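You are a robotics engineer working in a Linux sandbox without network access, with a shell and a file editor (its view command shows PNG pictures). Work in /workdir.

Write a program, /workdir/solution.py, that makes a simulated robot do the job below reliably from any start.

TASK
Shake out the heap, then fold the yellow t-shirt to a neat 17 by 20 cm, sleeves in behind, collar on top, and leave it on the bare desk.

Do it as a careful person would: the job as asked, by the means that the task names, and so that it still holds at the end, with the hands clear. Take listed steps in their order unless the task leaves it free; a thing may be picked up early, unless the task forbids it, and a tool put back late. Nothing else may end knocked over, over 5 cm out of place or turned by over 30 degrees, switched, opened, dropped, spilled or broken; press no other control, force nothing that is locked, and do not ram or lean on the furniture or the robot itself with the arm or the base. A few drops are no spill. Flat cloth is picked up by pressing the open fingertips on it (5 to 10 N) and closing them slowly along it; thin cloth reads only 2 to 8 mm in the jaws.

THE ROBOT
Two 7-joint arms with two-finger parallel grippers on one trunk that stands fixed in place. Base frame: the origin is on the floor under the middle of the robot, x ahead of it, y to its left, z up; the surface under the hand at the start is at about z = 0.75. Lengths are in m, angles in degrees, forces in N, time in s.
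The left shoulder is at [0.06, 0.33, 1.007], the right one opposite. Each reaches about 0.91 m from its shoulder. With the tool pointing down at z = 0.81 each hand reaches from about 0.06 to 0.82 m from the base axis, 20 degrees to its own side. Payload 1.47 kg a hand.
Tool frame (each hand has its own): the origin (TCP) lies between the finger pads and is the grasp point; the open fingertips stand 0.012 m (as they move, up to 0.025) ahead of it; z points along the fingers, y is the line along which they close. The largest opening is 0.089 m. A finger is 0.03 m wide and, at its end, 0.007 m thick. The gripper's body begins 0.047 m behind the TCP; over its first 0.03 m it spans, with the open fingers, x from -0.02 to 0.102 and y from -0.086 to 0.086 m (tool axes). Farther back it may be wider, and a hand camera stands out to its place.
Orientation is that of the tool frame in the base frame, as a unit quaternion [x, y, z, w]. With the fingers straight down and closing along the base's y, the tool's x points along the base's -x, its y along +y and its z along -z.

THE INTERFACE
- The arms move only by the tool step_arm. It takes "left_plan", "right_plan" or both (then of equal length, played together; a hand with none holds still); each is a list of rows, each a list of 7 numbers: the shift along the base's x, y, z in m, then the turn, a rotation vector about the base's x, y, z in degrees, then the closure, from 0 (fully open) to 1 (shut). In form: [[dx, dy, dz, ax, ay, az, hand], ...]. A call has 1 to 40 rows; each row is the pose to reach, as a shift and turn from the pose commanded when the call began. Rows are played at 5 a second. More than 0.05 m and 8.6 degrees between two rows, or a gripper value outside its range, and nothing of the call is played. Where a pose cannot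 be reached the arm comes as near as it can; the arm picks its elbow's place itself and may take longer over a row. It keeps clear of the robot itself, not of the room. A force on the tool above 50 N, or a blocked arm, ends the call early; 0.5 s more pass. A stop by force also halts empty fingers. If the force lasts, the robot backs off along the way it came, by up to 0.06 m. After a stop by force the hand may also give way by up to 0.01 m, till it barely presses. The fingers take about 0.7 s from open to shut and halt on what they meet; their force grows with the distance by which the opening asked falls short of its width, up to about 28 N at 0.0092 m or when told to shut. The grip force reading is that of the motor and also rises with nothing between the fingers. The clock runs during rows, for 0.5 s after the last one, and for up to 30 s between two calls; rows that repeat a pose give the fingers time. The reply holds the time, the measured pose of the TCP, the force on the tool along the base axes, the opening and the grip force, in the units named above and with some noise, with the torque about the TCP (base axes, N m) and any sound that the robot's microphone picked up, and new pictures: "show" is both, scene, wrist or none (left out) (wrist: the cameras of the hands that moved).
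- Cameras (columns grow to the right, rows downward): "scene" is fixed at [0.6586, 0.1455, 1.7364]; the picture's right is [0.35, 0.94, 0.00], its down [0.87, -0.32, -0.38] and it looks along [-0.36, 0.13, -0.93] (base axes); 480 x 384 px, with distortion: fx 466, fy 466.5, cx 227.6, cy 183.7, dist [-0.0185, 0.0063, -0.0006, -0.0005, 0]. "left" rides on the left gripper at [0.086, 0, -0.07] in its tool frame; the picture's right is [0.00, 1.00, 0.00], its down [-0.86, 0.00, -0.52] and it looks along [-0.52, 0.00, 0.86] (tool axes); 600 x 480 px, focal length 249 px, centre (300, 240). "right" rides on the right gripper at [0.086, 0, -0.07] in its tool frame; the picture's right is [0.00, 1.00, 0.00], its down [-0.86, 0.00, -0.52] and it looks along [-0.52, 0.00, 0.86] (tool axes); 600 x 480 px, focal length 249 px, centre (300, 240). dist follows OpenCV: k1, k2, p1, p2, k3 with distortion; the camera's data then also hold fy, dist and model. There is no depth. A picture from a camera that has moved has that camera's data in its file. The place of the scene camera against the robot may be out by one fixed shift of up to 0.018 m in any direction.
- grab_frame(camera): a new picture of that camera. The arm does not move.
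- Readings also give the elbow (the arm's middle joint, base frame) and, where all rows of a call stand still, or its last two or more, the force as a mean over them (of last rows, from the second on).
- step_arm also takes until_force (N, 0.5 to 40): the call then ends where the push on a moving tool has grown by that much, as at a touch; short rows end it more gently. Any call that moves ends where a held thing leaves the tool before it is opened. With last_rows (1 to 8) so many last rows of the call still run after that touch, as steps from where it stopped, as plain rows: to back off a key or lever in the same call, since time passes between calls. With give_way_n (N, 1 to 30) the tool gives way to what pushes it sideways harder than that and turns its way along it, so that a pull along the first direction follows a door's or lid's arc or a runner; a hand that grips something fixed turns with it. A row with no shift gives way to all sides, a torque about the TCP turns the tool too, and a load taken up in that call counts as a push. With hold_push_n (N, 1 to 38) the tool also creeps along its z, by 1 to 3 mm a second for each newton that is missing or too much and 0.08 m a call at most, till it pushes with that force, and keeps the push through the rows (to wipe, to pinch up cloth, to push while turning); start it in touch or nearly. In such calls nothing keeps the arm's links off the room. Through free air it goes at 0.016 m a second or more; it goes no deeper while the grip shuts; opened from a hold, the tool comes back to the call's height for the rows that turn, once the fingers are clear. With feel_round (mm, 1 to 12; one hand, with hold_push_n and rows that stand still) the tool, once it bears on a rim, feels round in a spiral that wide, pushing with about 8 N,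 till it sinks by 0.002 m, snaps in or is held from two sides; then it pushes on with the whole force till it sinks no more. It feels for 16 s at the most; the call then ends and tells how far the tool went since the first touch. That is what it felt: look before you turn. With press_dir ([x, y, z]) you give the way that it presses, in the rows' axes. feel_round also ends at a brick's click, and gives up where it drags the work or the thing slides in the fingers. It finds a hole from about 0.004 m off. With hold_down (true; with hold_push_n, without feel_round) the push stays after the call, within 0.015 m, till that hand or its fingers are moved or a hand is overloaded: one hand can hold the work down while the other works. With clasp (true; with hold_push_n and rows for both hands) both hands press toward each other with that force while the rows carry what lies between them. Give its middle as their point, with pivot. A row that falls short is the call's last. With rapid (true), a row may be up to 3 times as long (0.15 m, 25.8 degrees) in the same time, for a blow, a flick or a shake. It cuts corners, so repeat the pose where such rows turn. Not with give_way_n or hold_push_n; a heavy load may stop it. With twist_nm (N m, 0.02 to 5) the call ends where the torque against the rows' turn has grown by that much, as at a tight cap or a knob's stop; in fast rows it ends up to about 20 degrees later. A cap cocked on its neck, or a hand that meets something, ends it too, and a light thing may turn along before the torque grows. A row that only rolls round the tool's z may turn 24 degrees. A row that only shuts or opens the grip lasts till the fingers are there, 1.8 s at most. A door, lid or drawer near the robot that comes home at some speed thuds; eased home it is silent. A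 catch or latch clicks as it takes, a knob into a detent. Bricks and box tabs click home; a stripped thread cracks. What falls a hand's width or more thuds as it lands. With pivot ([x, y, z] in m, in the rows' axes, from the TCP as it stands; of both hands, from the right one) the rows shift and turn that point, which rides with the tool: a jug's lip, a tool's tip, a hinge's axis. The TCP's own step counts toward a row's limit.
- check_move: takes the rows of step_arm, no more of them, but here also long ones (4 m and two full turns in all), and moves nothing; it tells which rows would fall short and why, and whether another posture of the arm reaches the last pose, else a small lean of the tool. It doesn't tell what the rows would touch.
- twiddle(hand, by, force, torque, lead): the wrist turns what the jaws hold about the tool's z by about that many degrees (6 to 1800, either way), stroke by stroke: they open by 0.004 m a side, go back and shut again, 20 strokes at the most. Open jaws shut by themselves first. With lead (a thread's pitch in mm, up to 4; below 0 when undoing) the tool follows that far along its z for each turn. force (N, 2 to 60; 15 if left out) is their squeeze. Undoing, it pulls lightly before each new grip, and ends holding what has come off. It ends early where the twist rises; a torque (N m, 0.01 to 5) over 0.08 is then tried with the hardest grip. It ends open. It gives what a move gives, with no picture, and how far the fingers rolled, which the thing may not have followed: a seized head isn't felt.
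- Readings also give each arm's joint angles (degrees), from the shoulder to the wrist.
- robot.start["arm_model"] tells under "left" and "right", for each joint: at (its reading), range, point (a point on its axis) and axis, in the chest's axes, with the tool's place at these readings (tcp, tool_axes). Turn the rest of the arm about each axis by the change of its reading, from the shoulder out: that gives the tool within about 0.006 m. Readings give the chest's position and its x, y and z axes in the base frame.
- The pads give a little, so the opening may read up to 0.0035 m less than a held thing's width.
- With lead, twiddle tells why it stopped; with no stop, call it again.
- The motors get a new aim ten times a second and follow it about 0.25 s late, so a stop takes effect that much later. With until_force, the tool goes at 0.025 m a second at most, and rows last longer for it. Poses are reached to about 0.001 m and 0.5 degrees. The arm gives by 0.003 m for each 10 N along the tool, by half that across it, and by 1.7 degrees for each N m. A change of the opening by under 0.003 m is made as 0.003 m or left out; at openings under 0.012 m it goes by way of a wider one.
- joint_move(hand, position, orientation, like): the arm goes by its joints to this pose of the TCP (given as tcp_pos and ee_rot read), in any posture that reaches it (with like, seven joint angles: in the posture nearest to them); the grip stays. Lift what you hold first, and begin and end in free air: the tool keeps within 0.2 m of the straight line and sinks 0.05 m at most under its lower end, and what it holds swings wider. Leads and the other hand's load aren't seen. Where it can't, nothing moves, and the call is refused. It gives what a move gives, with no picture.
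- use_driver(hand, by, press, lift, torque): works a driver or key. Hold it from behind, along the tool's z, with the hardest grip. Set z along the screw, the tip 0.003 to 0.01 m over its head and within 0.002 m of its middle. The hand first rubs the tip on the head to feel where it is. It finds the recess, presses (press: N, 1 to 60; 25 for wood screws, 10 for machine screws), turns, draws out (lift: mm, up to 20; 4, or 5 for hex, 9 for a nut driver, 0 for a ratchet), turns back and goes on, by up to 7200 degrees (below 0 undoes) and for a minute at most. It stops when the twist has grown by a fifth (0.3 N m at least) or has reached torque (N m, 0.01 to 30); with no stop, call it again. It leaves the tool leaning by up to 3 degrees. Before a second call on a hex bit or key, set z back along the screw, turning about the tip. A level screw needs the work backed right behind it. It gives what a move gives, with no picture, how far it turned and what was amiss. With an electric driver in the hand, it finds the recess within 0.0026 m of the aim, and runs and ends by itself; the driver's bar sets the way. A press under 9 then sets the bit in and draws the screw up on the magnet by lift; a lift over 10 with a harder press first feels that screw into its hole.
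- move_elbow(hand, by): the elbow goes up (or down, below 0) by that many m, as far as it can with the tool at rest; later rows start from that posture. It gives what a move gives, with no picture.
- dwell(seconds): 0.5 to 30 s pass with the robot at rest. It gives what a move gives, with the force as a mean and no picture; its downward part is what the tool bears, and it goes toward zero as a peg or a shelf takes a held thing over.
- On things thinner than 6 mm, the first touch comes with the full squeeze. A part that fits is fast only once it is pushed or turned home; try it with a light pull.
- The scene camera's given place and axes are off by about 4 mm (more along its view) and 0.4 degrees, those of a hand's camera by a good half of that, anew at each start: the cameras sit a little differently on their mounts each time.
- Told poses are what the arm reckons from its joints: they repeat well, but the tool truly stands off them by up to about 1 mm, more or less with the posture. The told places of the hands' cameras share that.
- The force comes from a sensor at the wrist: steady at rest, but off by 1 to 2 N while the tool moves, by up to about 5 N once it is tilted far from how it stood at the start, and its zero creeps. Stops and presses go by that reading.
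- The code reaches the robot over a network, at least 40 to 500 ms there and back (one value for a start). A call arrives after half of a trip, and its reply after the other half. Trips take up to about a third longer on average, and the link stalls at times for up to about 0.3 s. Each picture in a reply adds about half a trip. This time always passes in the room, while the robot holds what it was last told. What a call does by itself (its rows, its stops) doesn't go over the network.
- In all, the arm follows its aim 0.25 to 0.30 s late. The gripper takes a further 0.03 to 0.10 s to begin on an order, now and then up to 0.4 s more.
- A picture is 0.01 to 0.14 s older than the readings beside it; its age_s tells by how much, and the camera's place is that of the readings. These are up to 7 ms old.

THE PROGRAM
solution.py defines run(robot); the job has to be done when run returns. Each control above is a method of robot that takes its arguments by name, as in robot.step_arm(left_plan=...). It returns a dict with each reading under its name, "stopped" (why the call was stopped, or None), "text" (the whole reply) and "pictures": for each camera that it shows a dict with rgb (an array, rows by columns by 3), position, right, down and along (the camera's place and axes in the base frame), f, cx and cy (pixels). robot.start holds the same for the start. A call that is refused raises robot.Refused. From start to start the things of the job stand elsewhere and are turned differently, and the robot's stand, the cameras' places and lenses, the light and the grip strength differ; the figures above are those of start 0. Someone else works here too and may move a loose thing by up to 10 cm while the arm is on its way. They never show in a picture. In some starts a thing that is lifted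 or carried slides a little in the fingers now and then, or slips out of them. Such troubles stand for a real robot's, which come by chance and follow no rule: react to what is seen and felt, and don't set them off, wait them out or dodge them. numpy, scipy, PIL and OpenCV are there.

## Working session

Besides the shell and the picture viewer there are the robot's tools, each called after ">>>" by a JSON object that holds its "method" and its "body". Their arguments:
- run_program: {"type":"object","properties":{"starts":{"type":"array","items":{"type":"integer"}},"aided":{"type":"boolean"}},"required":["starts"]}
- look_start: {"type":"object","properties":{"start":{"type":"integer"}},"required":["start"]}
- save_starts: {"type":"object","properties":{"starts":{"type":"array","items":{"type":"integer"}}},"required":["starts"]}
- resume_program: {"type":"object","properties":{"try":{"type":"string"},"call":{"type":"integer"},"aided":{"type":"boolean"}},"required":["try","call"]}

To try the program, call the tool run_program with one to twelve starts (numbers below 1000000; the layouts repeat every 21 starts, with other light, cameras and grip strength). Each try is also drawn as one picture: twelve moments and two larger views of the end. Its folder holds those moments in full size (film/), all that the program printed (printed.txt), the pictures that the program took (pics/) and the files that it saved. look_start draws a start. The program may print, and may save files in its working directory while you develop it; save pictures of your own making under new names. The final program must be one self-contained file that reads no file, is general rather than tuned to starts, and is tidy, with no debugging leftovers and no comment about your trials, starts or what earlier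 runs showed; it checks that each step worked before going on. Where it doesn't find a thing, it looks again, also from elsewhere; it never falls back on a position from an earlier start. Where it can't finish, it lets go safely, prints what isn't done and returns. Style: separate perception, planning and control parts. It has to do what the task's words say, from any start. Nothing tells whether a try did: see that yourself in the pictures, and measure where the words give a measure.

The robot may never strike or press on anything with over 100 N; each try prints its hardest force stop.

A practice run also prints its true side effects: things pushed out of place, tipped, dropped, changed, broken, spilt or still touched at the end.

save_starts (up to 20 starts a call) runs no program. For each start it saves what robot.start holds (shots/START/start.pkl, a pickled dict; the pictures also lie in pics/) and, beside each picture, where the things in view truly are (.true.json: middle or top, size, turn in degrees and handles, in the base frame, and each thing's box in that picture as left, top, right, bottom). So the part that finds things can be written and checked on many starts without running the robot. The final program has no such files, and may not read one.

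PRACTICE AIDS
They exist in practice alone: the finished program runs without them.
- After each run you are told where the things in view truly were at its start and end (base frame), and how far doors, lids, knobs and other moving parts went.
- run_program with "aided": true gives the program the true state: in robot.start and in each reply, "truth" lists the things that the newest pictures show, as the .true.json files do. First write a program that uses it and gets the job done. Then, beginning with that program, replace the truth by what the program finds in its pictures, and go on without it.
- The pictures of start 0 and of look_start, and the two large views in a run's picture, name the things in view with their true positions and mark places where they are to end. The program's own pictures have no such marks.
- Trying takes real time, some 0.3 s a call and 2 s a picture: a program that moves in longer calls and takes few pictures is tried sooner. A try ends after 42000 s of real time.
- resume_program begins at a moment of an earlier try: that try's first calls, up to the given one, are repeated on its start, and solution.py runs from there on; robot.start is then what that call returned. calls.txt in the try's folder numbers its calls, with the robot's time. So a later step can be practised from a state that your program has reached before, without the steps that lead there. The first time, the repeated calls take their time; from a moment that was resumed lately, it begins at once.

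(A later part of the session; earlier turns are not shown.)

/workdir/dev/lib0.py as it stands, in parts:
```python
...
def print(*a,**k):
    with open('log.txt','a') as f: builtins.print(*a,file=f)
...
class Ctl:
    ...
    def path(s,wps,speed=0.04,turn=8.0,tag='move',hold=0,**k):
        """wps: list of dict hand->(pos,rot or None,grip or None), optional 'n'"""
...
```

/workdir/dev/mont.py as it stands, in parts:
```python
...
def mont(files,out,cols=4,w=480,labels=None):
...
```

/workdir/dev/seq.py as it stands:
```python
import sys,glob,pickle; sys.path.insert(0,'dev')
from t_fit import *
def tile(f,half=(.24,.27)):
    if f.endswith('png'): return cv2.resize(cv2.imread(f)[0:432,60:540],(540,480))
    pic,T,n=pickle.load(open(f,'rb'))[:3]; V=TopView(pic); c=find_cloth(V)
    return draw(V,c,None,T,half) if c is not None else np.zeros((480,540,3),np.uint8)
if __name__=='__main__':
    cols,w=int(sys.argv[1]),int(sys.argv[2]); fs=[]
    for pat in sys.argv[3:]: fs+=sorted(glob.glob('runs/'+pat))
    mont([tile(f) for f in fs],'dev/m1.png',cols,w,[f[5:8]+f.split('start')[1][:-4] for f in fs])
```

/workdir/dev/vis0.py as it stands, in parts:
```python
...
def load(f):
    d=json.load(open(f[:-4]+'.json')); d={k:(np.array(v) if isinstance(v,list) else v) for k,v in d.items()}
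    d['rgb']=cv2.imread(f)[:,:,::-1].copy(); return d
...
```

>>> {"method": "run_program", "body": {"starts": [528,550,573,525,547,585,530,554,577,536,553,584], "aided": true}}

```text
start 528: the program ran to its end; ended at 333 s after 160 calls; force stops 0; side effects: none; picture: runs/018_start528/film.png
truly, at the start (base frame, m): bare desk top [0.665, -0.156, 0.75], turned -90.0 degrees; yellow t-shirt middle [0.607, 0.289, 0.784], its own corners (two of the hem, then the upper outer ends) [[0.506, 0.295, 0.753], [0.59, 0.258, 0.751], [0.645, 0.197, 0.754], [0.611, 0.391, 0.751]], the middle of its top edge [0.711, 0.292, 0.761], 23% lying open
truly, at the end (base frame, m): bare desk top [0.665, -0.156, 0.75], turned -90.0 degrees; yellow t-shirt middle [0.608, 0.137, 0.756], its own corners (two of the hem, then the upper outer ends) [[0.794, 0.279, 0.76], [0.785, -0.011, 0.757], [0.551, -0.028, 0.764], [0.502, 0.327, 0.758]], the middle of its top edge [0.581, 0.135, 0.756], 74% lying open
time up

start 550: the program ran to its end; ended at 428 s after 179 calls; force stops 0; side effects: none; picture: runs/018_start550/film.png
truly, at the start (base frame, m): bare desk top [0.665, -0.156, 0.75], turned -90.0 degrees; yellow t-shirt middle [0.593, 0.358, 0.784], its own corners (two of the hem, then the upper outer ends) [[0.495, 0.331, 0.753], [0.587, 0.323, 0.751], [0.659, 0.283, 0.754], [0.563, 0.455, 0.751]], the middle of its top edge [0.689, 0.395, 0.761], 23% lying open
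truly, at the end (base frame, m): bare desk top [0.665, -0.156, 0.75], turned -90.0 degrees; yellow t-shirt middle [0.589, -0.023, 0.757], its own corners (two of the hem, then the upper outer ends) [[0.508, 0.198, 0.752], [0.647, 0.003, 0.751], [0.492, -0.225, 0.757], [0.77, 0.084, 0.753]], the middle of its top edge [0.679, -0.138, 0.752], 66% lying open
time up

start 573: the program ran to its end; ended at 365 s after 175 calls; force stops 0; side effects: none; picture: runs/018_start573/film.png
truly, at the start (base frame, m): bare desk top [0.665, -0.156, 0.75], turned -90.0 degrees; yellow t-shirt middle [0.632, 0.345, 0.784], its own corners (two of the hem, then the upper outer ends) [[0.536, 0.31, 0.753], [0.628, 0.31, 0.751], [0.703, 0.275, 0.754], [0.595, 0.44, 0.751]], the middle of its top edge [0.725, 0.388, 0.761], 23% lying open
truly, at the end (base frame, m): bare desk top [0.665, -0.156, 0.75], turned -90.0 degrees; yellow t-shirt middle [0.576, 0.001, 0.756], its own corners (two of the hem, then the upper outer ends) [[0.68, -0.02, 0.765], [0.498, -0.227, 0.752], [0.739, -0.122, 0.754], [0.509, 0.236, 0.761]], the middle of its top edge [0.667, 0.107, 0.752], 60% lying open
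time up

start 525: the program ran to its end; ended at 337 s after 168 calls; force stops 0; side effects: none; picture: runs/018_start525/film.png
truly, at the start (base frame, m): bare desk top [0.515, 0.094, 0.75], turned -90.0 degrees; yellow t-shirt middle [0.451, 0.559, 0.784], its own corners (two of the hem, then the upper outer ends) [[0.359, 0.514, 0.753], [0.451, 0.523, 0.751], [0.529, 0.497, 0.754], [0.404, 0.649, 0.751]], the middle of its top edge [0.539, 0.612, 0.761], 23% lying open; white box middle [0.712, -0.15, 0.825], turned -93.0 degrees
truly, at the end (base frame, m): bare desk top [0.515, 0.094, 0.75], turned -90.0 degrees; yellow t-shirt middle [0.517, 0.345, 0.765], its own corners (two of the hem, then the upper outer ends) [[0.565, 0.335, 0.757], [0.562, 0.346, 0.766], [0.571, 0.305, 0.759], [0.537, 0.395, 0.764]], the middle of its top edge [0.565, 0.319, 0.785], 27% lying open; blue towel middle [0.437, -0.412, 0.771], its own corners [[0.443, -0.367, 0.753], [0.511, -0.479, 0.753], [0.442, -0.53, 0.758], [0.334, -0.327, 0.754]], 29% lying open
Folded to 21.1 by 16.9 cm.
Not done: the folded shirt is not a neat 17 by 20 cm.

start 547: the program ran to its end; ended at 409 s after 197 calls; force stops 0; side effects: none; picture: runs/018_start547/film.png
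truly, at the start (base frame, m): bare desk top [0.515, -0.106, 0.75], turned -90.0 degrees; yellow t-shirt middle [0.47, 0.403, 0.784], its own corners (two of the hem, then the upper outer ends) [[0.37, 0.383, 0.753], [0.462, 0.369, 0.751], [0.53, 0.324, 0.754], [0.448, 0.502, 0.751]], the middle of its top edge [0.569, 0.433, 0.761], 23% lying open; white box middle [0.712, -0.35, 0.825], turned -93.0 degrees
truly, at the end (base frame, m): bare desk top [0.515, -0.106, 0.75], turned -90.0 degrees; yellow t-shirt middle [0.436, 0.092, 0.756], its own corners (two of the hem, then the upper outer ends) [[0.622, -0.035, 0.752], [0.597, 0.252, 0.761], [0.352, 0.287, 0.751], [0.343, -0.129, 0.759]], the middle of its top edge [0.44, 0.077, 0.752], 71% lying open; blue towel middle [0.437, -0.612, 0.771], its own corners [[0.443, -0.567, 0.753], [0.511, -0.679, 0.753], [0.442, -0.73, 0.758], [0.334, -0.527, 0.754]], 29% lying open
time up

start 585: the program ran to its end; ended at 352 s after 183 calls; force stops 0; side effects: none; picture: runs/018_start585/film.png
truly, at the start (base frame, m): bare desk top [0.565, -0.106, 0.75], turned -90.0 degrees; yellow t-shirt middle [0.55, 0.36, 0.784], its own corners (two of the hem, then the upper outer ends) [[0.459, 0.314, 0.753], [0.551, 0.324, 0.751], [0.629, 0.299, 0.754], [0.502, 0.449, 0.751]], the middle of its top edge [0.638, 0.414, 0.761], 23% lying open
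truly, at the end (base frame, m): bare desk top [0.565, -0.106, 0.75], turned -90.0 degrees; yellow t-shirt middle [0.494, 0.183, 0.758], its own corners (two of the hem, then the upper outer ends) [[0.646, 0.341, 0.752], [0.676, 0.051, 0.761], [0.458, -0.005, 0.774], [0.435, 0.378, 0.768]], the middle of its top edge [0.483, 0.184, 0.765], 68% lying open; blue towel middle [0.487, -0.612, 0.771], its own corners [[0.493, -0.567, 0.753], [0.561, -0.679, 0.753], [0.492, -0.73, 0.758], [0.384, -0.527, 0.754]], 29% lying open
time up

start 530: the program ran to its end; ended at 365 s after 161 calls; force stops 0; side effects: none; picture: runs/018_start530/film.png
truly, at the start (base frame, m): bare desk top [0.465, 0.244, 0.75], turned -90.0 degrees; yellow t-shirt middle [0.404, 0.718, 0.784], its own corners (two of the hem, then the upper outer ends) [[0.315, 0.667, 0.753], [0.406, 0.683, 0.751], [0.485, 0.661, 0.754], [0.352, 0.805, 0.751]], the middle of its top edge [0.488, 0.777, 0.761], 23% lying open; white box middle [0.662, 0.0, 0.825], turned -93.0 degrees; blue towel middle [0.387, -0.262, 0.771], its own corners [[0.393, -0.217, 0.753], [0.461, -0.329, 0.753], [0.392, -0.38, 0.758], [0.284, -0.177, 0.754]], 29% lying open; thick USB cable middle [0.77, 0.216, 0.759]
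truly, at the end (base frame, m): bare desk top [0.465, 0.244, 0.75], turned -90.0 degrees; yellow t-shirt middle [0.336, 0.387, 0.763], its own corners (two of the hem, then the upper outer ends) [[0.316, 0.18, 0.76], [0.399, 0.375, 0.752], [0.305, 0.625, 0.757], [0.318, 0.206, 0.758]], the middle of its top edge [0.388, 0.425, 0.758], 32% lying open; blue towel middle [0.387, -0.262, 0.771], its own corners [[0.393, -0.217, 0.753], [0.461, -0.329, 0.753], [0.392, -0.38, 0.758], [0.284, -0.177, 0.754]], 29% lying open
time up

start 554: the program ran to its end; ended at 342 s after 167 calls; force stops 0; side effects: none; picture: runs/018_start554/film.png
truly, at the start (base frame, m): bare desk top [0.415, 0.194, 0.75], turned -90.0 degrees; yellow t-shirt middle [0.302, 0.694, 0.784], its own corners (two of the hem, then the upper outer ends) [[0.204, 0.666, 0.753], [0.296, 0.659, 0.751], [0.368, 0.62, 0.754], [0.272, 0.791, 0.751]], the middle of its top edge [0.398, 0.731, 0.761], 23% lying open; white box middle [0.612, -0.05, 0.825], turned -93.0 degrees; thick USB cable middle [0.72, 0.166, 0.759]; camera base middle [0.784, 0.056, 0.76], turned -128.0 degrees; battery charger plug middle [0.789, 0.149, 0.755], turned 100.0 degrees; thick USB cable USB-A plug middle [0.836, 0.11, 0.784], turned -45.0 degrees; battery charger cord middle [0.821, 0.202, 0.761]
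truly, at the end (base frame, m): bare desk top [0.415, 0.194, 0.75], turned -90.0 degrees; yellow t-shirt middle [0.352, 0.307, 0.769], its own corners (two of the hem, then the upper outer ends) [[0.394, 0.382, 0.758], [0.385, 0.175, 0.806], [0.408, 0.165, 0.752], [0.323, 0.487, 0.751]], the middle of its top edge [0.282, 0.312, 0.756], 28% lying open; blue towel middle [0.337, -0.312, 0.771], its own corners [[0.343, -0.267, 0.753], [0.411, -0.379, 0.753], [0.342, -0.43, 0.758], [0.234, -0.227, 0.754]], 29% lying open
time up

start 577: the program ran to its end; ended at 388 s after 182 calls; force stops 0; side effects: none; picture: runs/018_start577/film.png
truly, at the start (base frame, m): bare desk top [0.715, -0.106, 0.75], turned -90.0 degrees; yellow t-shirt middle [0.648, 0.309, 0.784], its own corners (two of the hem, then the upper outer ends) [[0.547, 0.292, 0.753], [0.638, 0.275, 0.751], [0.705, 0.228, 0.754], [0.628, 0.409, 0.751]], the middle of its top edge [0.747, 0.336, 0.761], 23% lying open
truly, at the end (base frame, m): bare desk top [0.715, -0.106, 0.75], turned -90.0 degrees; yellow t-shirt middle [0.578, 0.108, 0.759], its own corners (two of the hem, then the upper outer ends) [[0.547, 0.288, 0.752], [0.736, 0.102, 0.755], [0.545, -0.133, 0.757], [0.554, 0.297, 0.773]], the middle of its top edge [0.483, 0.087, 0.751], 52% lying open
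time up

start 536: the program ran to its end; ended at 410 s after 182 calls; force stops 0; side effects: none; picture: runs/018_start536/film.png
truly, at the start (base frame, m): bare desk top [0.515, 0.294, 0.75], turned -90.0 degrees; yellow t-shirt middle [0.434, 0.712, 0.784], its own corners (two of the hem, then the upper outer ends) [[0.35, 0.654, 0.753], [0.439, 0.677, 0.751], [0.52, 0.663, 0.754], [0.374, 0.794, 0.751]], the middle of its top edge [0.513, 0.778, 0.761], 23% lying open; white box middle [0.713, 0.05, 0.825], turned -93.0 degrees; blue towel middle [0.437, -0.212, 0.771], its own corners [[0.443, -0.167, 0.753], [0.511, -0.279, 0.753], [0.442, -0.33, 0.758], [0.334, -0.127, 0.754]], 29% lying open
truly, at the end (base frame, m): bare desk top [0.515, 0.294, 0.75], turned -90.0 degrees; yellow t-shirt middle [0.45, 0.436, 0.773], its own corners (two of the hem, then the upper outer ends) [[0.477, 0.473, 0.767], [0.469, 0.46, 0.763], [0.523, 0.353, 0.756], [0.411, 0.522, 0.776]], the middle of its top edge [0.466, 0.458, 0.803], 23% lying open; blue towel middle [0.437, -0.212, 0.771], its own corners [[0.443, -0.167, 0.753], [0.511, -0.279, 0.753], [0.442, -0.33, 0.758], [0.334, -0.127, 0.754]], 29% lying open
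Not done: the shirt is not folded.

start 553: the program ran to its end; ended at 384 s after 182 calls; force stops 0; side effects: none; picture: runs/018_start553/film.png
truly, at the start (base frame, m): bare desk top [0.615, 0.094, 0.75], turned -90.0 degrees; yellow t-shirt middle [0.559, 0.542, 0.784], its own corners (two of the hem, then the upper outer ends) [[0.473, 0.488, 0.753], [0.563, 0.507, 0.751], [0.643, 0.489, 0.754], [0.503, 0.626, 0.751]], the middle of its top edge [0.641, 0.604, 0.761], 23% lying open
truly, at the end (base frame, m): bare desk top [0.615, 0.094, 0.75], turned -90.0 degrees; yellow t-shirt middle [0.51, 0.301, 0.758], its own corners (two of the hem, then the upper outer ends) [[0.577, 0.232, 0.752], [0.448, 0.099, 0.765], [0.675, 0.194, 0.755], [0.427, 0.486, 0.751]], the middle of its top edge [0.597, 0.417, 0.752], 56% lying open; blue towel middle [0.537, -0.412, 0.771], its own corners [[0.543, -0.367, 0.753], [0.611, -0.479, 0.753], [0.542, -0.53, 0.758], [0.434, -0.327, 0.754]], 29% lying open
time up

start 584: the program ran to its end; ended at 338 s after 163 calls; force stops 0; side effects: none; picture: runs/018_start584/film.png
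truly, at the start (base frame, m): bare desk top [0.665, -0.056, 0.75], turned -90.0 degrees; yellow t-shirt middle [0.616, 0.407, 0.784], its own corners (two of the hem, then the upper outer ends) [[0.524, 0.363, 0.753], [0.616, 0.371, 0.751], [0.693, 0.344, 0.754], [0.57, 0.498, 0.751]], the middle of its top edge [0.705, 0.459, 0.761], 23% lying open
truly, at the end (base frame, m): bare desk top [0.665, -0.056, 0.75], turned -90.0 degrees; yellow t-shirt middle [0.572, 0.097, 0.756], its own corners (two of the hem, then the upper outer ends) [[0.665, 0.092, 0.763], [0.513, -0.134, 0.755], [0.743, -0.012, 0.751], [0.533, 0.276, 0.76]], the middle of its top edge [0.656, 0.208, 0.752], 60% lying open
time up
```

```bash
cd /workdir; cat > dev/story.py <<'E'
import sys,glob,re
for d in sorted(glob.glob(f'runs/{sys.argv[1]}*')):
    out=[]; k=0
    for l in open(d+'/log.txt'):
        w=l.split()
        if not w or l[0]=='#': continue
        if w[0]=='LOOK': k=int(w[1])
        elif w[0]=='VARIANT': out.append('V'+''.join(w[1:]))
        elif w[0]=='SHEET': out.append(f"[{k}:{w[1]}"+(f" l{w[3]}" if w[3]!='None' else '')+(f" h{w[5]}" if w[5]!='None' else '')+{'None':'','True':' F','False':' B'}[w[7]]+(' p' if w[9]!='0' else '')+']')
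        elif w[0]=='STEP' and w[1]!='fold_flap': out.append({'shake_out':'S1','lay_by_sleeves':'S2','draw_out':'S3','fold':'FOLD','fold_across':'X'}.get(w[1],w[1])+(w[3][0] if len(w)>3 else '')+'@%.0f'%float(w[2]))
        elif w[0]=='PRINT': out.append('!'+' '.join(w[1:]).replace('Setback: ','')[:60])
        elif w[0] in('PACKAGE','NOTE'): out.append(l.strip()[len(w[0]):])
        elif w[0]=='TEXT' and ('leant' in l or 'short' in l): out.append('T'+l.strip()[6:90])
        elif 'Error' in w[0]: out.append(l.strip()[:80])
    n=int(d.split('start')[1]); print(n,f'L{n%21}',' '.join(out))
E
python3 dev/story.py 018; tail -qn2 runs/018_start550/log.txt | cut -c1-100
cat > dev/grid.py <<'E'
"""rows of looks per start: python3 dev/grid.py run width starts [skip-tags]"""
import sys,glob,re; sys.path.insert(0,'dev')
from seq import *
run,w=sys.argv[1],int(sys.argv[2]); cols=1900//w; ims=[];L=[]
for d in sorted(glob.glob(f'runs/{run}*')):
    n=d.split('start')[1]
    if len(sys.argv)>3 and sys.argv[3]!='all' and n not in sys.argv[3].split(','): continue
    txt=open(d+'/log.txt').read(); state={int(m) for m in re.findall(r'LOOK (\d+) \S+ call \d+\n(?:#.*\n)*SHEET',txt)}
    fs=[f for f in sorted(glob.glob(d+'/look*.pkl')) if 'survey' not in f]; mode=sys.argv[4] if len(sys.argv)>4 else 'state'
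    if mode=='state': fs=[f for f in fs if int(f.split('look')[1][:2]) in state or '_X' in f]
    elif mode!='all': fs=[f for f in fs if f.split('_')[-1][:-4] in mode.split(',')]
    ims+=[tile(f,(.24,.28)) for f in fs]; L+=[n+'/'+f.split('look')[1][:-4] for f in fs]
mont(ims,'dev/m1.png',cols,w,L)
E
python3 dev/grid.py 018 190 all
```

```text
525 L0 V1 [4:a25 p] S1l@18 [7:a75 l6.3 B] S1r@111 [10:a85 l4.2 h1.3 B] S3@206 [11:a108 l5.7 h2.6] FOLD@234 X@308  {'length': 0.169, 'width': 0.211, 'fullness': 0.789, 'front_up': 1.0} !Folded to 21.1 by 16.9 cm. !Not done: the folded shirt is not a neat 17 by 20 cm.
528 L3 V1 [4:a25 p] S1l@20 [6:a85 l5.3 h1.5 F] S1l@80 [11:a88 l6.7 F p] S2@254 [12:a90 l9.7 B] S2@295 [13:a91 l9.0 h1.2 B]
530 L5 V1 [4:a26 p] S1l@22 [6:a53] S1l@90 [8:a92 l4.4 F p] S2@158 [9:a98 l5.7 h1.9 B] S3@198 T'the right forearm leant on something, up to 21 N', 'stopped in row 2 (right hand):  T'the right forearm leant on something, up to 33 N', 'stopped in row 1 (right hand):  !a hand holds no cloth [10:a95 l5.9 h3.3 B] S3@222 T'the right forearm leant on something, up to 11 N'] [11:a102 h2.5] S1l@258 [14:a36]
536 L11 V1 [4:a25 p] S1l@21 [6:a57] S1l@84 [8:a86 l2.3 F p] S1l@151 [10:a62 l12.7 F p] S2@215 [11:a91 l5.7 h3.0 B] S3@254 [12:a119 l4.9 h2.4] FOLD@290 X@362 T"right hand out of reach, approached as far as the arm can: row 7 (row 7: the arm wo !a pose was out of reach !Not done: the shirt is not folded.
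547 L1 V2 [4:a25 p] S1l@20 [6:a89 l5.1 h1.4 F] S1l@79 [10:a73 l3.8 F] S2@211 T'the left forearm leant on something, up to 37 N'] T'the left forearm leant on something, up to 36 N'] [11:a82 l5.2 h1.7 B] S3@251 T'the left forearm leant on something, up to 16 N', 'stopped in row 14 (left hand): t !stopped in row 14 (left hand): the arm was blocked; the comm T'the left forearm leant on something, up to 11 N'] [12:a37 p] S1l@277 [16:a85 l6.6 h1.3 p]
550 L4 V2 [4:a26 p] S1l@23 !a hand holds no cloth [5:a34 p] S1l@45 T'the left forearm leant on something, up to 27 N', 'stopped in row 8 (left hand): th !stopped in row 8 (left hand): the arm was blocked; the comma [7:a16] S1l@121 [12:a67] S1l@312 [15:a79 l4.9 F p]
553 L7 V2 [4:a26 p] S1l@17 [6:a75 l6.0 B] S1l@79 [8:a86 l2.3 F p] S2@141 [9:a86 l5.2 h1.6] S3@185 [10:a117 l4.1 h1.8 B] S3@219 [11:a116 l4.2 h3.1 B] S2@253 [12:a118 l5.3 h2.4 B] S1l@288 [15:a67 l8.2 F p]
554 L8 V2 [5:a24 p] S1l@22 [7:a106 h2.0 p] S1l@80 [9:a103 h2.1 p] S1l@145 [11:a73 l3.5 B] S1r@205 [14:a89 l4.0 h1.7] S3@309 T'right hand out of reach, approached as far as the arm can: row 15 (row 15: the arm  !a pose was out of reach [15:a31]
573 L6 V0 [4:a25 p] S1l@20 [6:a92 l5.4 h1.5 p] S2@79 [7:a90 l4.4 h2.8 p] S2@114 [8:a90 l4.7 h1.4 p] S1l@150 [10:a70 l5.4 F p] S2@212 [11:a93 l8.2 h1.0 B] S3@248 [12:a112 l8.4 h2.0] S3@275 [13:a107 h2.3] S1l@307 [15:a72 l4.6 F]
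577 L10 V0 [4:a25 p] S1l@20 [6:a90 l5.2 h2.4 F p] S1l@84 [10:a63 l11.4 B p] S1l@226 [12:a82 l2.1 B] S1r@286 [15:a63]
584 L17 V0 [4:a25 p] S1l@20 [7:a78 l6.6 B] S1r@110 [10:a65 l6.5 B] S1l@211 [12:a85 l5.2 h1.4 F] S1l@274 [14:a72 l3.6 F]
585 L18 V0 [4:a25 p] S1l@18 [6:a89 l5.9 h2.3 F p] S1l@74 [9:a81 l7.2 h4.0] S3@157 [10:a100 h2.6] S3@184 [11:a99 h2.8] S1l@214 [13:a63] S1l@266 [15:a68 l5.8 F] S2@320 [16:a82 h3.3]
SHEET a79 lie 4.9 hem None front True print 24
TIMEUP
```

View /workdir/dev/m1.png

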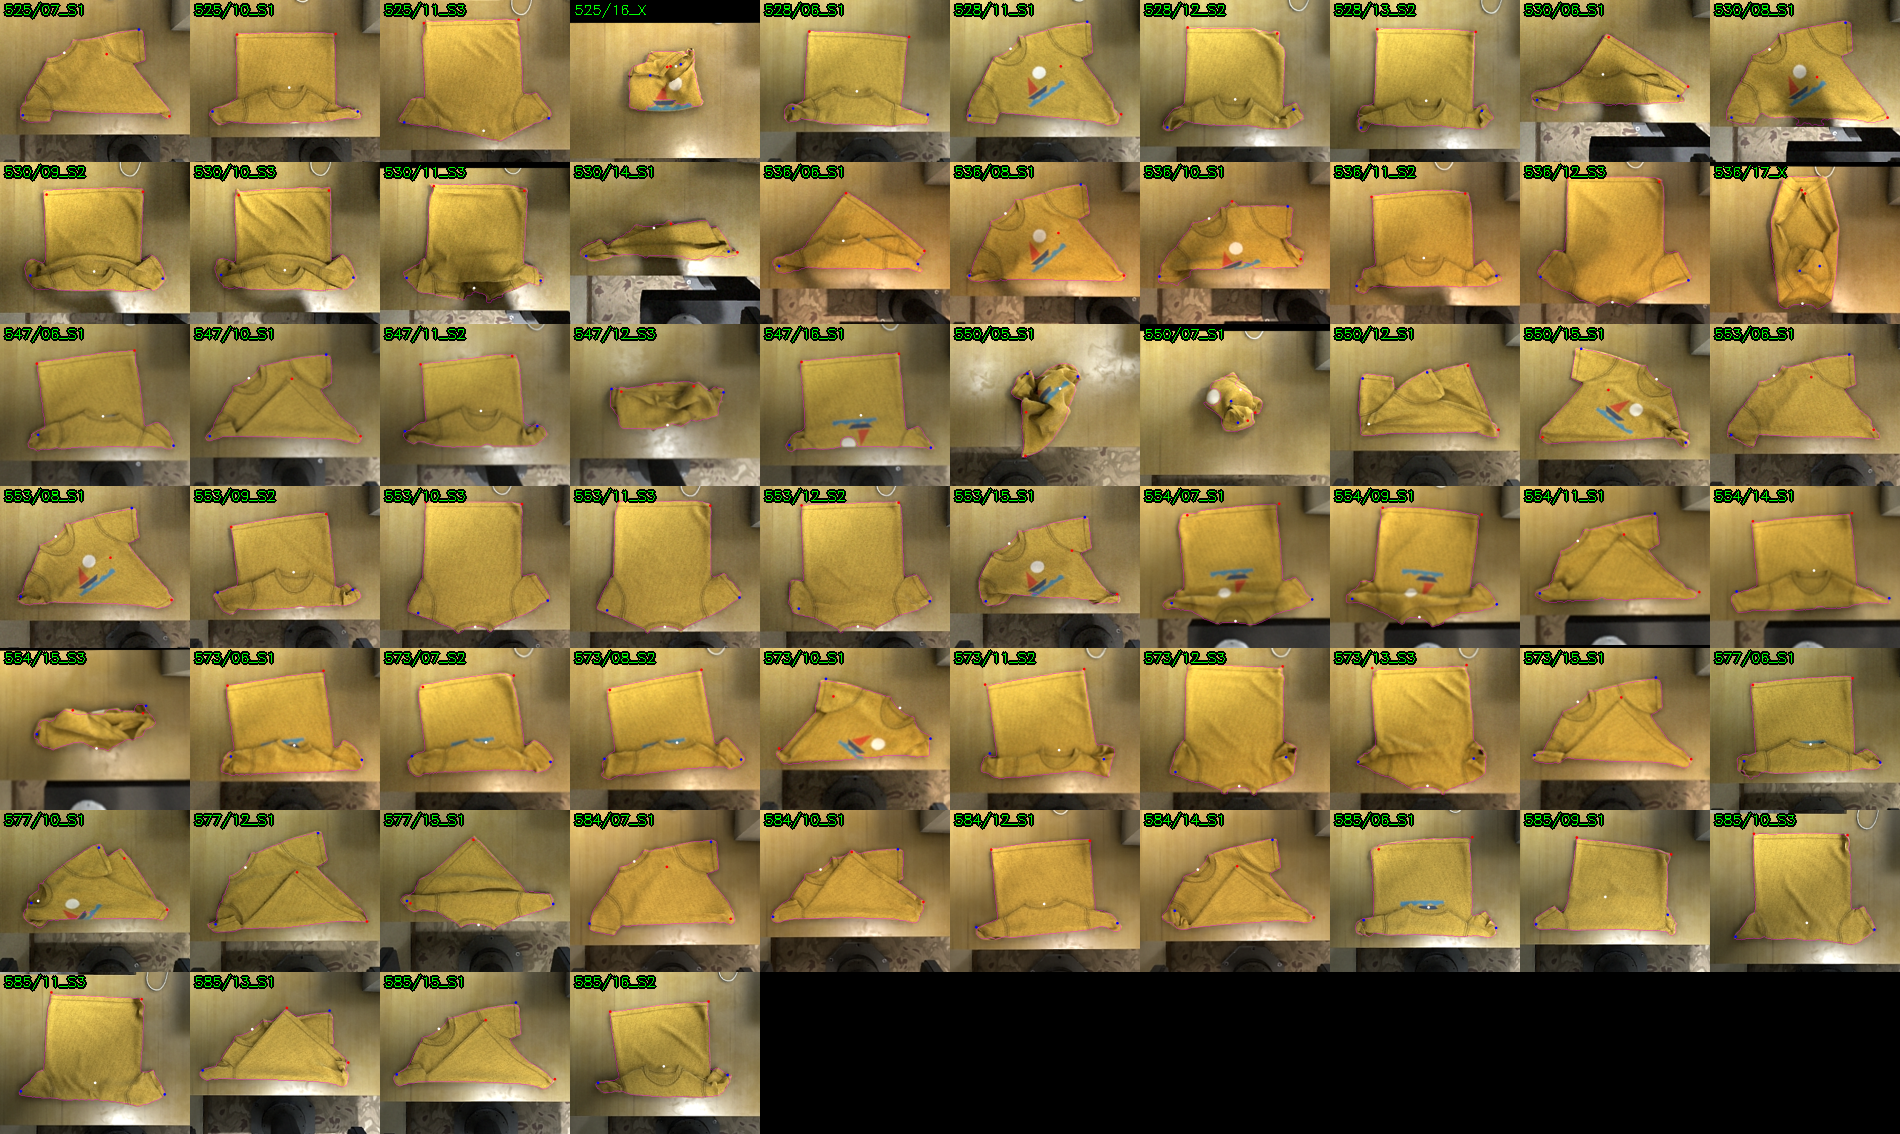

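```bash
cd /workdir; cat > dev/rope.py <<'E'
import sys,glob,re,pickle,numpy as np
def tcp(l,h):
    m=re.search(f' {h}:(\\[.*?\\])',l); return m and np.array(eval(m[1]))
for d in sorted(glob.glob(f'runs/{sys.argv[1]}*')):
    out=[]; pos={}; T=None; inS1=False; L=open(d+'/log.txt').read().split('\n'); span=None
    for i,l in enumerate(L):
        if l.startswith('LOOK'):
            w=l.split(); T=pickle.load(open(f'{d}/look{int(w[1]):02d}_{w[2]}.pkl','rb'))[1]; k=w[1]
        if l.startswith('STEP'): inS1='shake_out' in l; out.append('|') if inS1 else 0
        if not l.startswith('#') or not inS1: continue
        for h in 'lr':
            p=tcp(l,h)
            if p is not None: pos[h]=p
        if 'pinch/step' in l and 'pinch/step' in L[i-1]:
            h='l' if ' l:' in l else 'r'; P=np.array(T['own_corners']+[T['neck']]); dist=np.linalg.norm(P[:,:2]-pos[h][:2],axis=1); j=dist.argmin()
            out.append(f"{h}{'ABCDN'[j]}{dist[j]*100:.0f}({k})")
        if 'pull_at' in l and 'pull_at' not in L[i+1]: out.append('s%.0f'%(100*np.linalg.norm(pos['l']-pos['r'])))
    print(d.split('start')[1],' '.join(out))
E
python3 dev/rope.py 018; for s in 530 547 550; do echo == $s; grep -B1 "leant" runs/018_start$s/log.txt | grep "^#" | sed -E 's/ F\[[^]]*\]//g; s/ w[0-9.]+ g[0-9.]+//g; s/\[[0-9]+\] //' | cut -c1-230; done; for s in 554 536; do grep -B1 "out of reach, app" runs/018_start$s/log.txt | sed -E 's/ F\[[^]]*\]//g; s/ w[0-9.]+ g[0-9.]+//g' | cut -c1-420; done
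```

```text
525 | s38 s42 | s35 s42
528 | s44 | s38 s37 s36 s42
530 | s43 | s44 | s37 s43
536 | s41 | s44 | s40
547 | s39 | s37 s38 s42 | s35 s38 s39
550 | | s38 | s24 s35 s36 s37 | s39 s42
553 | s43 | s44 | s39 s40
554 | s43 | s44 | s45 | s35 s44
573 | s39 | s41 | s44
577 | s41 | s37 s37 s40 | s45 | s38 s41
584 | s39 s40 | s38 s42 | s41 | s40
585 | s40 | s35 s39 | s41 | s45
== 530
#92 t=207.9 draw_out/pinch/move r:[0.5998, 0.3181, 0.7922] q[38, 74, 19, 53, -50, 10, 32]
#93 t=211.2 run/draw_out/pinch l:[0.6014, 0.5751, 0.7783] q[-34, 38, 11, 97, -9, 47, 6] r:[0.6119, 0.3353, 0.7791] q[41, 85, 24, 36, -45, 15, 21]
#101 t=233.5 draw_out/pinch/move r:[0.5993, 0.3226, 0.7791] q[38, 77, 18, 50, -56, 6, 37]
== 547
#110 t=225.4 run/lay_by_sleeves/move l:[0.3634, 0.2652, 0.975] q[40, -35, -24, 144, -14, 69, 14] r:[0.5706, -0.0002, 0.9732] q[10, 31, 31, 78, -16, 75, 10]
#111 t=229.2 stretch/pull_at/move l:[0.4704, 0.333, 1.253] q[36, -2, -35, 70, -1, 112, 4] r:[0.4645, 0.033, 1.2541] q[15, 14, 37, 58, -11, 96, 7]
#128 t=267.8 run/draw_out/move l:[0.3025, 0.3011, 1.0254] q[28, -48, -15, 144, -10, 85, 19] r:[0.324, 0.048, 1.0256] q[11, -4, 43, 111, 3, 72, 4]
#129 t=269.8 run/put_down/move l:[0.4757, 0.2026, 1.0747] q[36, -9, -17, 108, -3, 80, 4] r:[0.4788, -0.0522, 1.0744] q[3, 6, 33, 94, -3, 82, 4]
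== 550
#46 t=109.0 run/shake_out/move l:[0.3974, 0.2755, 1.1203] q[14, -35, -3, 126, -3, 77, 8] r:[0.594, -0.0297, 1.3023] q[13, 9, 20, 66, -4, 69, 2]
#160 [4330] t=326.0 run/draw_out/move l:[0.1126, 0.5305, 1.0091] q[-148, 104, 147, 142, -43, 134, 82] r:[0.1525, 0.2761, 1.0123] q[75, 28, 9, 71, -4, 80, 3]
   TEXT ['right hand out of reach, approached as far as the arm can: row 15 (row 15: the arm would meet the other arm; short by 0.016 m and 1.0 degrees)']
#177 [4499] t=395.0 fold_across/turn_over/move l:[0.1547, 0.5122, 0.81] q[-4, -14, -70, 153, -1, 66, -159] r:[0.1833, 0.3775, 0.8081] q[71, 44, 10, 97, 11, 6, -24]
   TEXT ["right hand out of reach, approached as far as the arm can: row 7 (row 7: the arm would meet the robot's body; short by 0.017 m and 0.0 degrees)"]
```

```bash
cd /workdir; sed -i "s#if 'pinch/step' in l and 'pinch/step' in L\[i-1\]:#if '/pinch ' in l and '/pinch ' in L[i-1]:#" dev/rope.py; python3 dev/rope.py 018; python3 - <<'E'
import sys,glob,re; sys.path.insert(0,'dev')
from seq import *
fs=[f'runs/018_start{s}/look{k:02d}_S1.pkl' for s,ks in ((528,(5,7,8,9,10)),(547,(7,8,9)),(554,(6,8,10)),(577,(7,8,9,11,13)),(584,(5,6,8,9,11,13)),(530,(5,7))) for k in ks]
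mont([tile(f,(.13,.3)) for f in fs],'dev/m1.png',6,310,[f.split('start')[1][:-7].replace('look','') for f in fs])
E
```

```text
525 | lC2(4) rA2(5) s38 lC1(6) s42 | rC5(7) lD2(8) s35 rC2(9) s42
528 | lC2(4) rD1(5) s44 | lD3(6) rB1(7) s38 lD7(8) s37 rB3(9) s36 lD2(10) s42
530 | lC1(4) rD2(5) s43 | lD0(6) rB2(7) s44 | lC1(11) rD0(12) s37 lC1(13) s43
536 | lC1(4) rD2(5) s41 | lD1(6) rB2(7) s44 | lD2(8) rB2(9) s40
547 | lC2(4) rD2(5) s39 | lD3(6) rC2(7) s37 lD2(8) s38 rB2(9) s42 | lC2(12) rD1(13) s35 lC1(14) s38 rD1(15) s39
550 | lA2(4) | lD6(5) rC1(6) s38 | lD6(7) rA2(8) s24 lN1(9) s35 rA3(10) s36 lN3(11) s37 | lA2(12) rC2(13) s39 lA2(14) s42
553 | lC1(4) rA0(5) s43 | lD3(6) rB1(7) s44 | lD4(12) rB2(13) s39 lD7(14) s40
554 | lC2(5) rD2(6) s43 | lC1(7) rD2(8) s44 | lC0(9) rA2(10) s45 | rC3(11) lA1(12) s35 rC2(13) s44
573 | lC2(4) rD2(5) s39 | lA2(8) rC4(9) s41 | lD1(13) rB2(14) s44
577 | lC2(4) rD2(5) s41 | lD2(6) rB0(7) s37 lN4(8) s37 rB2(9) s40 | lC0(10) rA2(11) s45 | rC1(12) lA1(13) s38 rC2(14) s41
584 | lC1(4) rA3(5) s39 lC2(6) s40 | rC2(7) lD2(8) s38 rB3(9) s42 | lC2(10) rD2(11) s41 | lD1(12) rB2(13) s40
585 | lC2(4) rD1(5) s40 | lD2(6) rC3(7) s35 lD1(8) s39 | lD1(11) rB3(12) s41 | lD2(13) rB2(14) s45
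```

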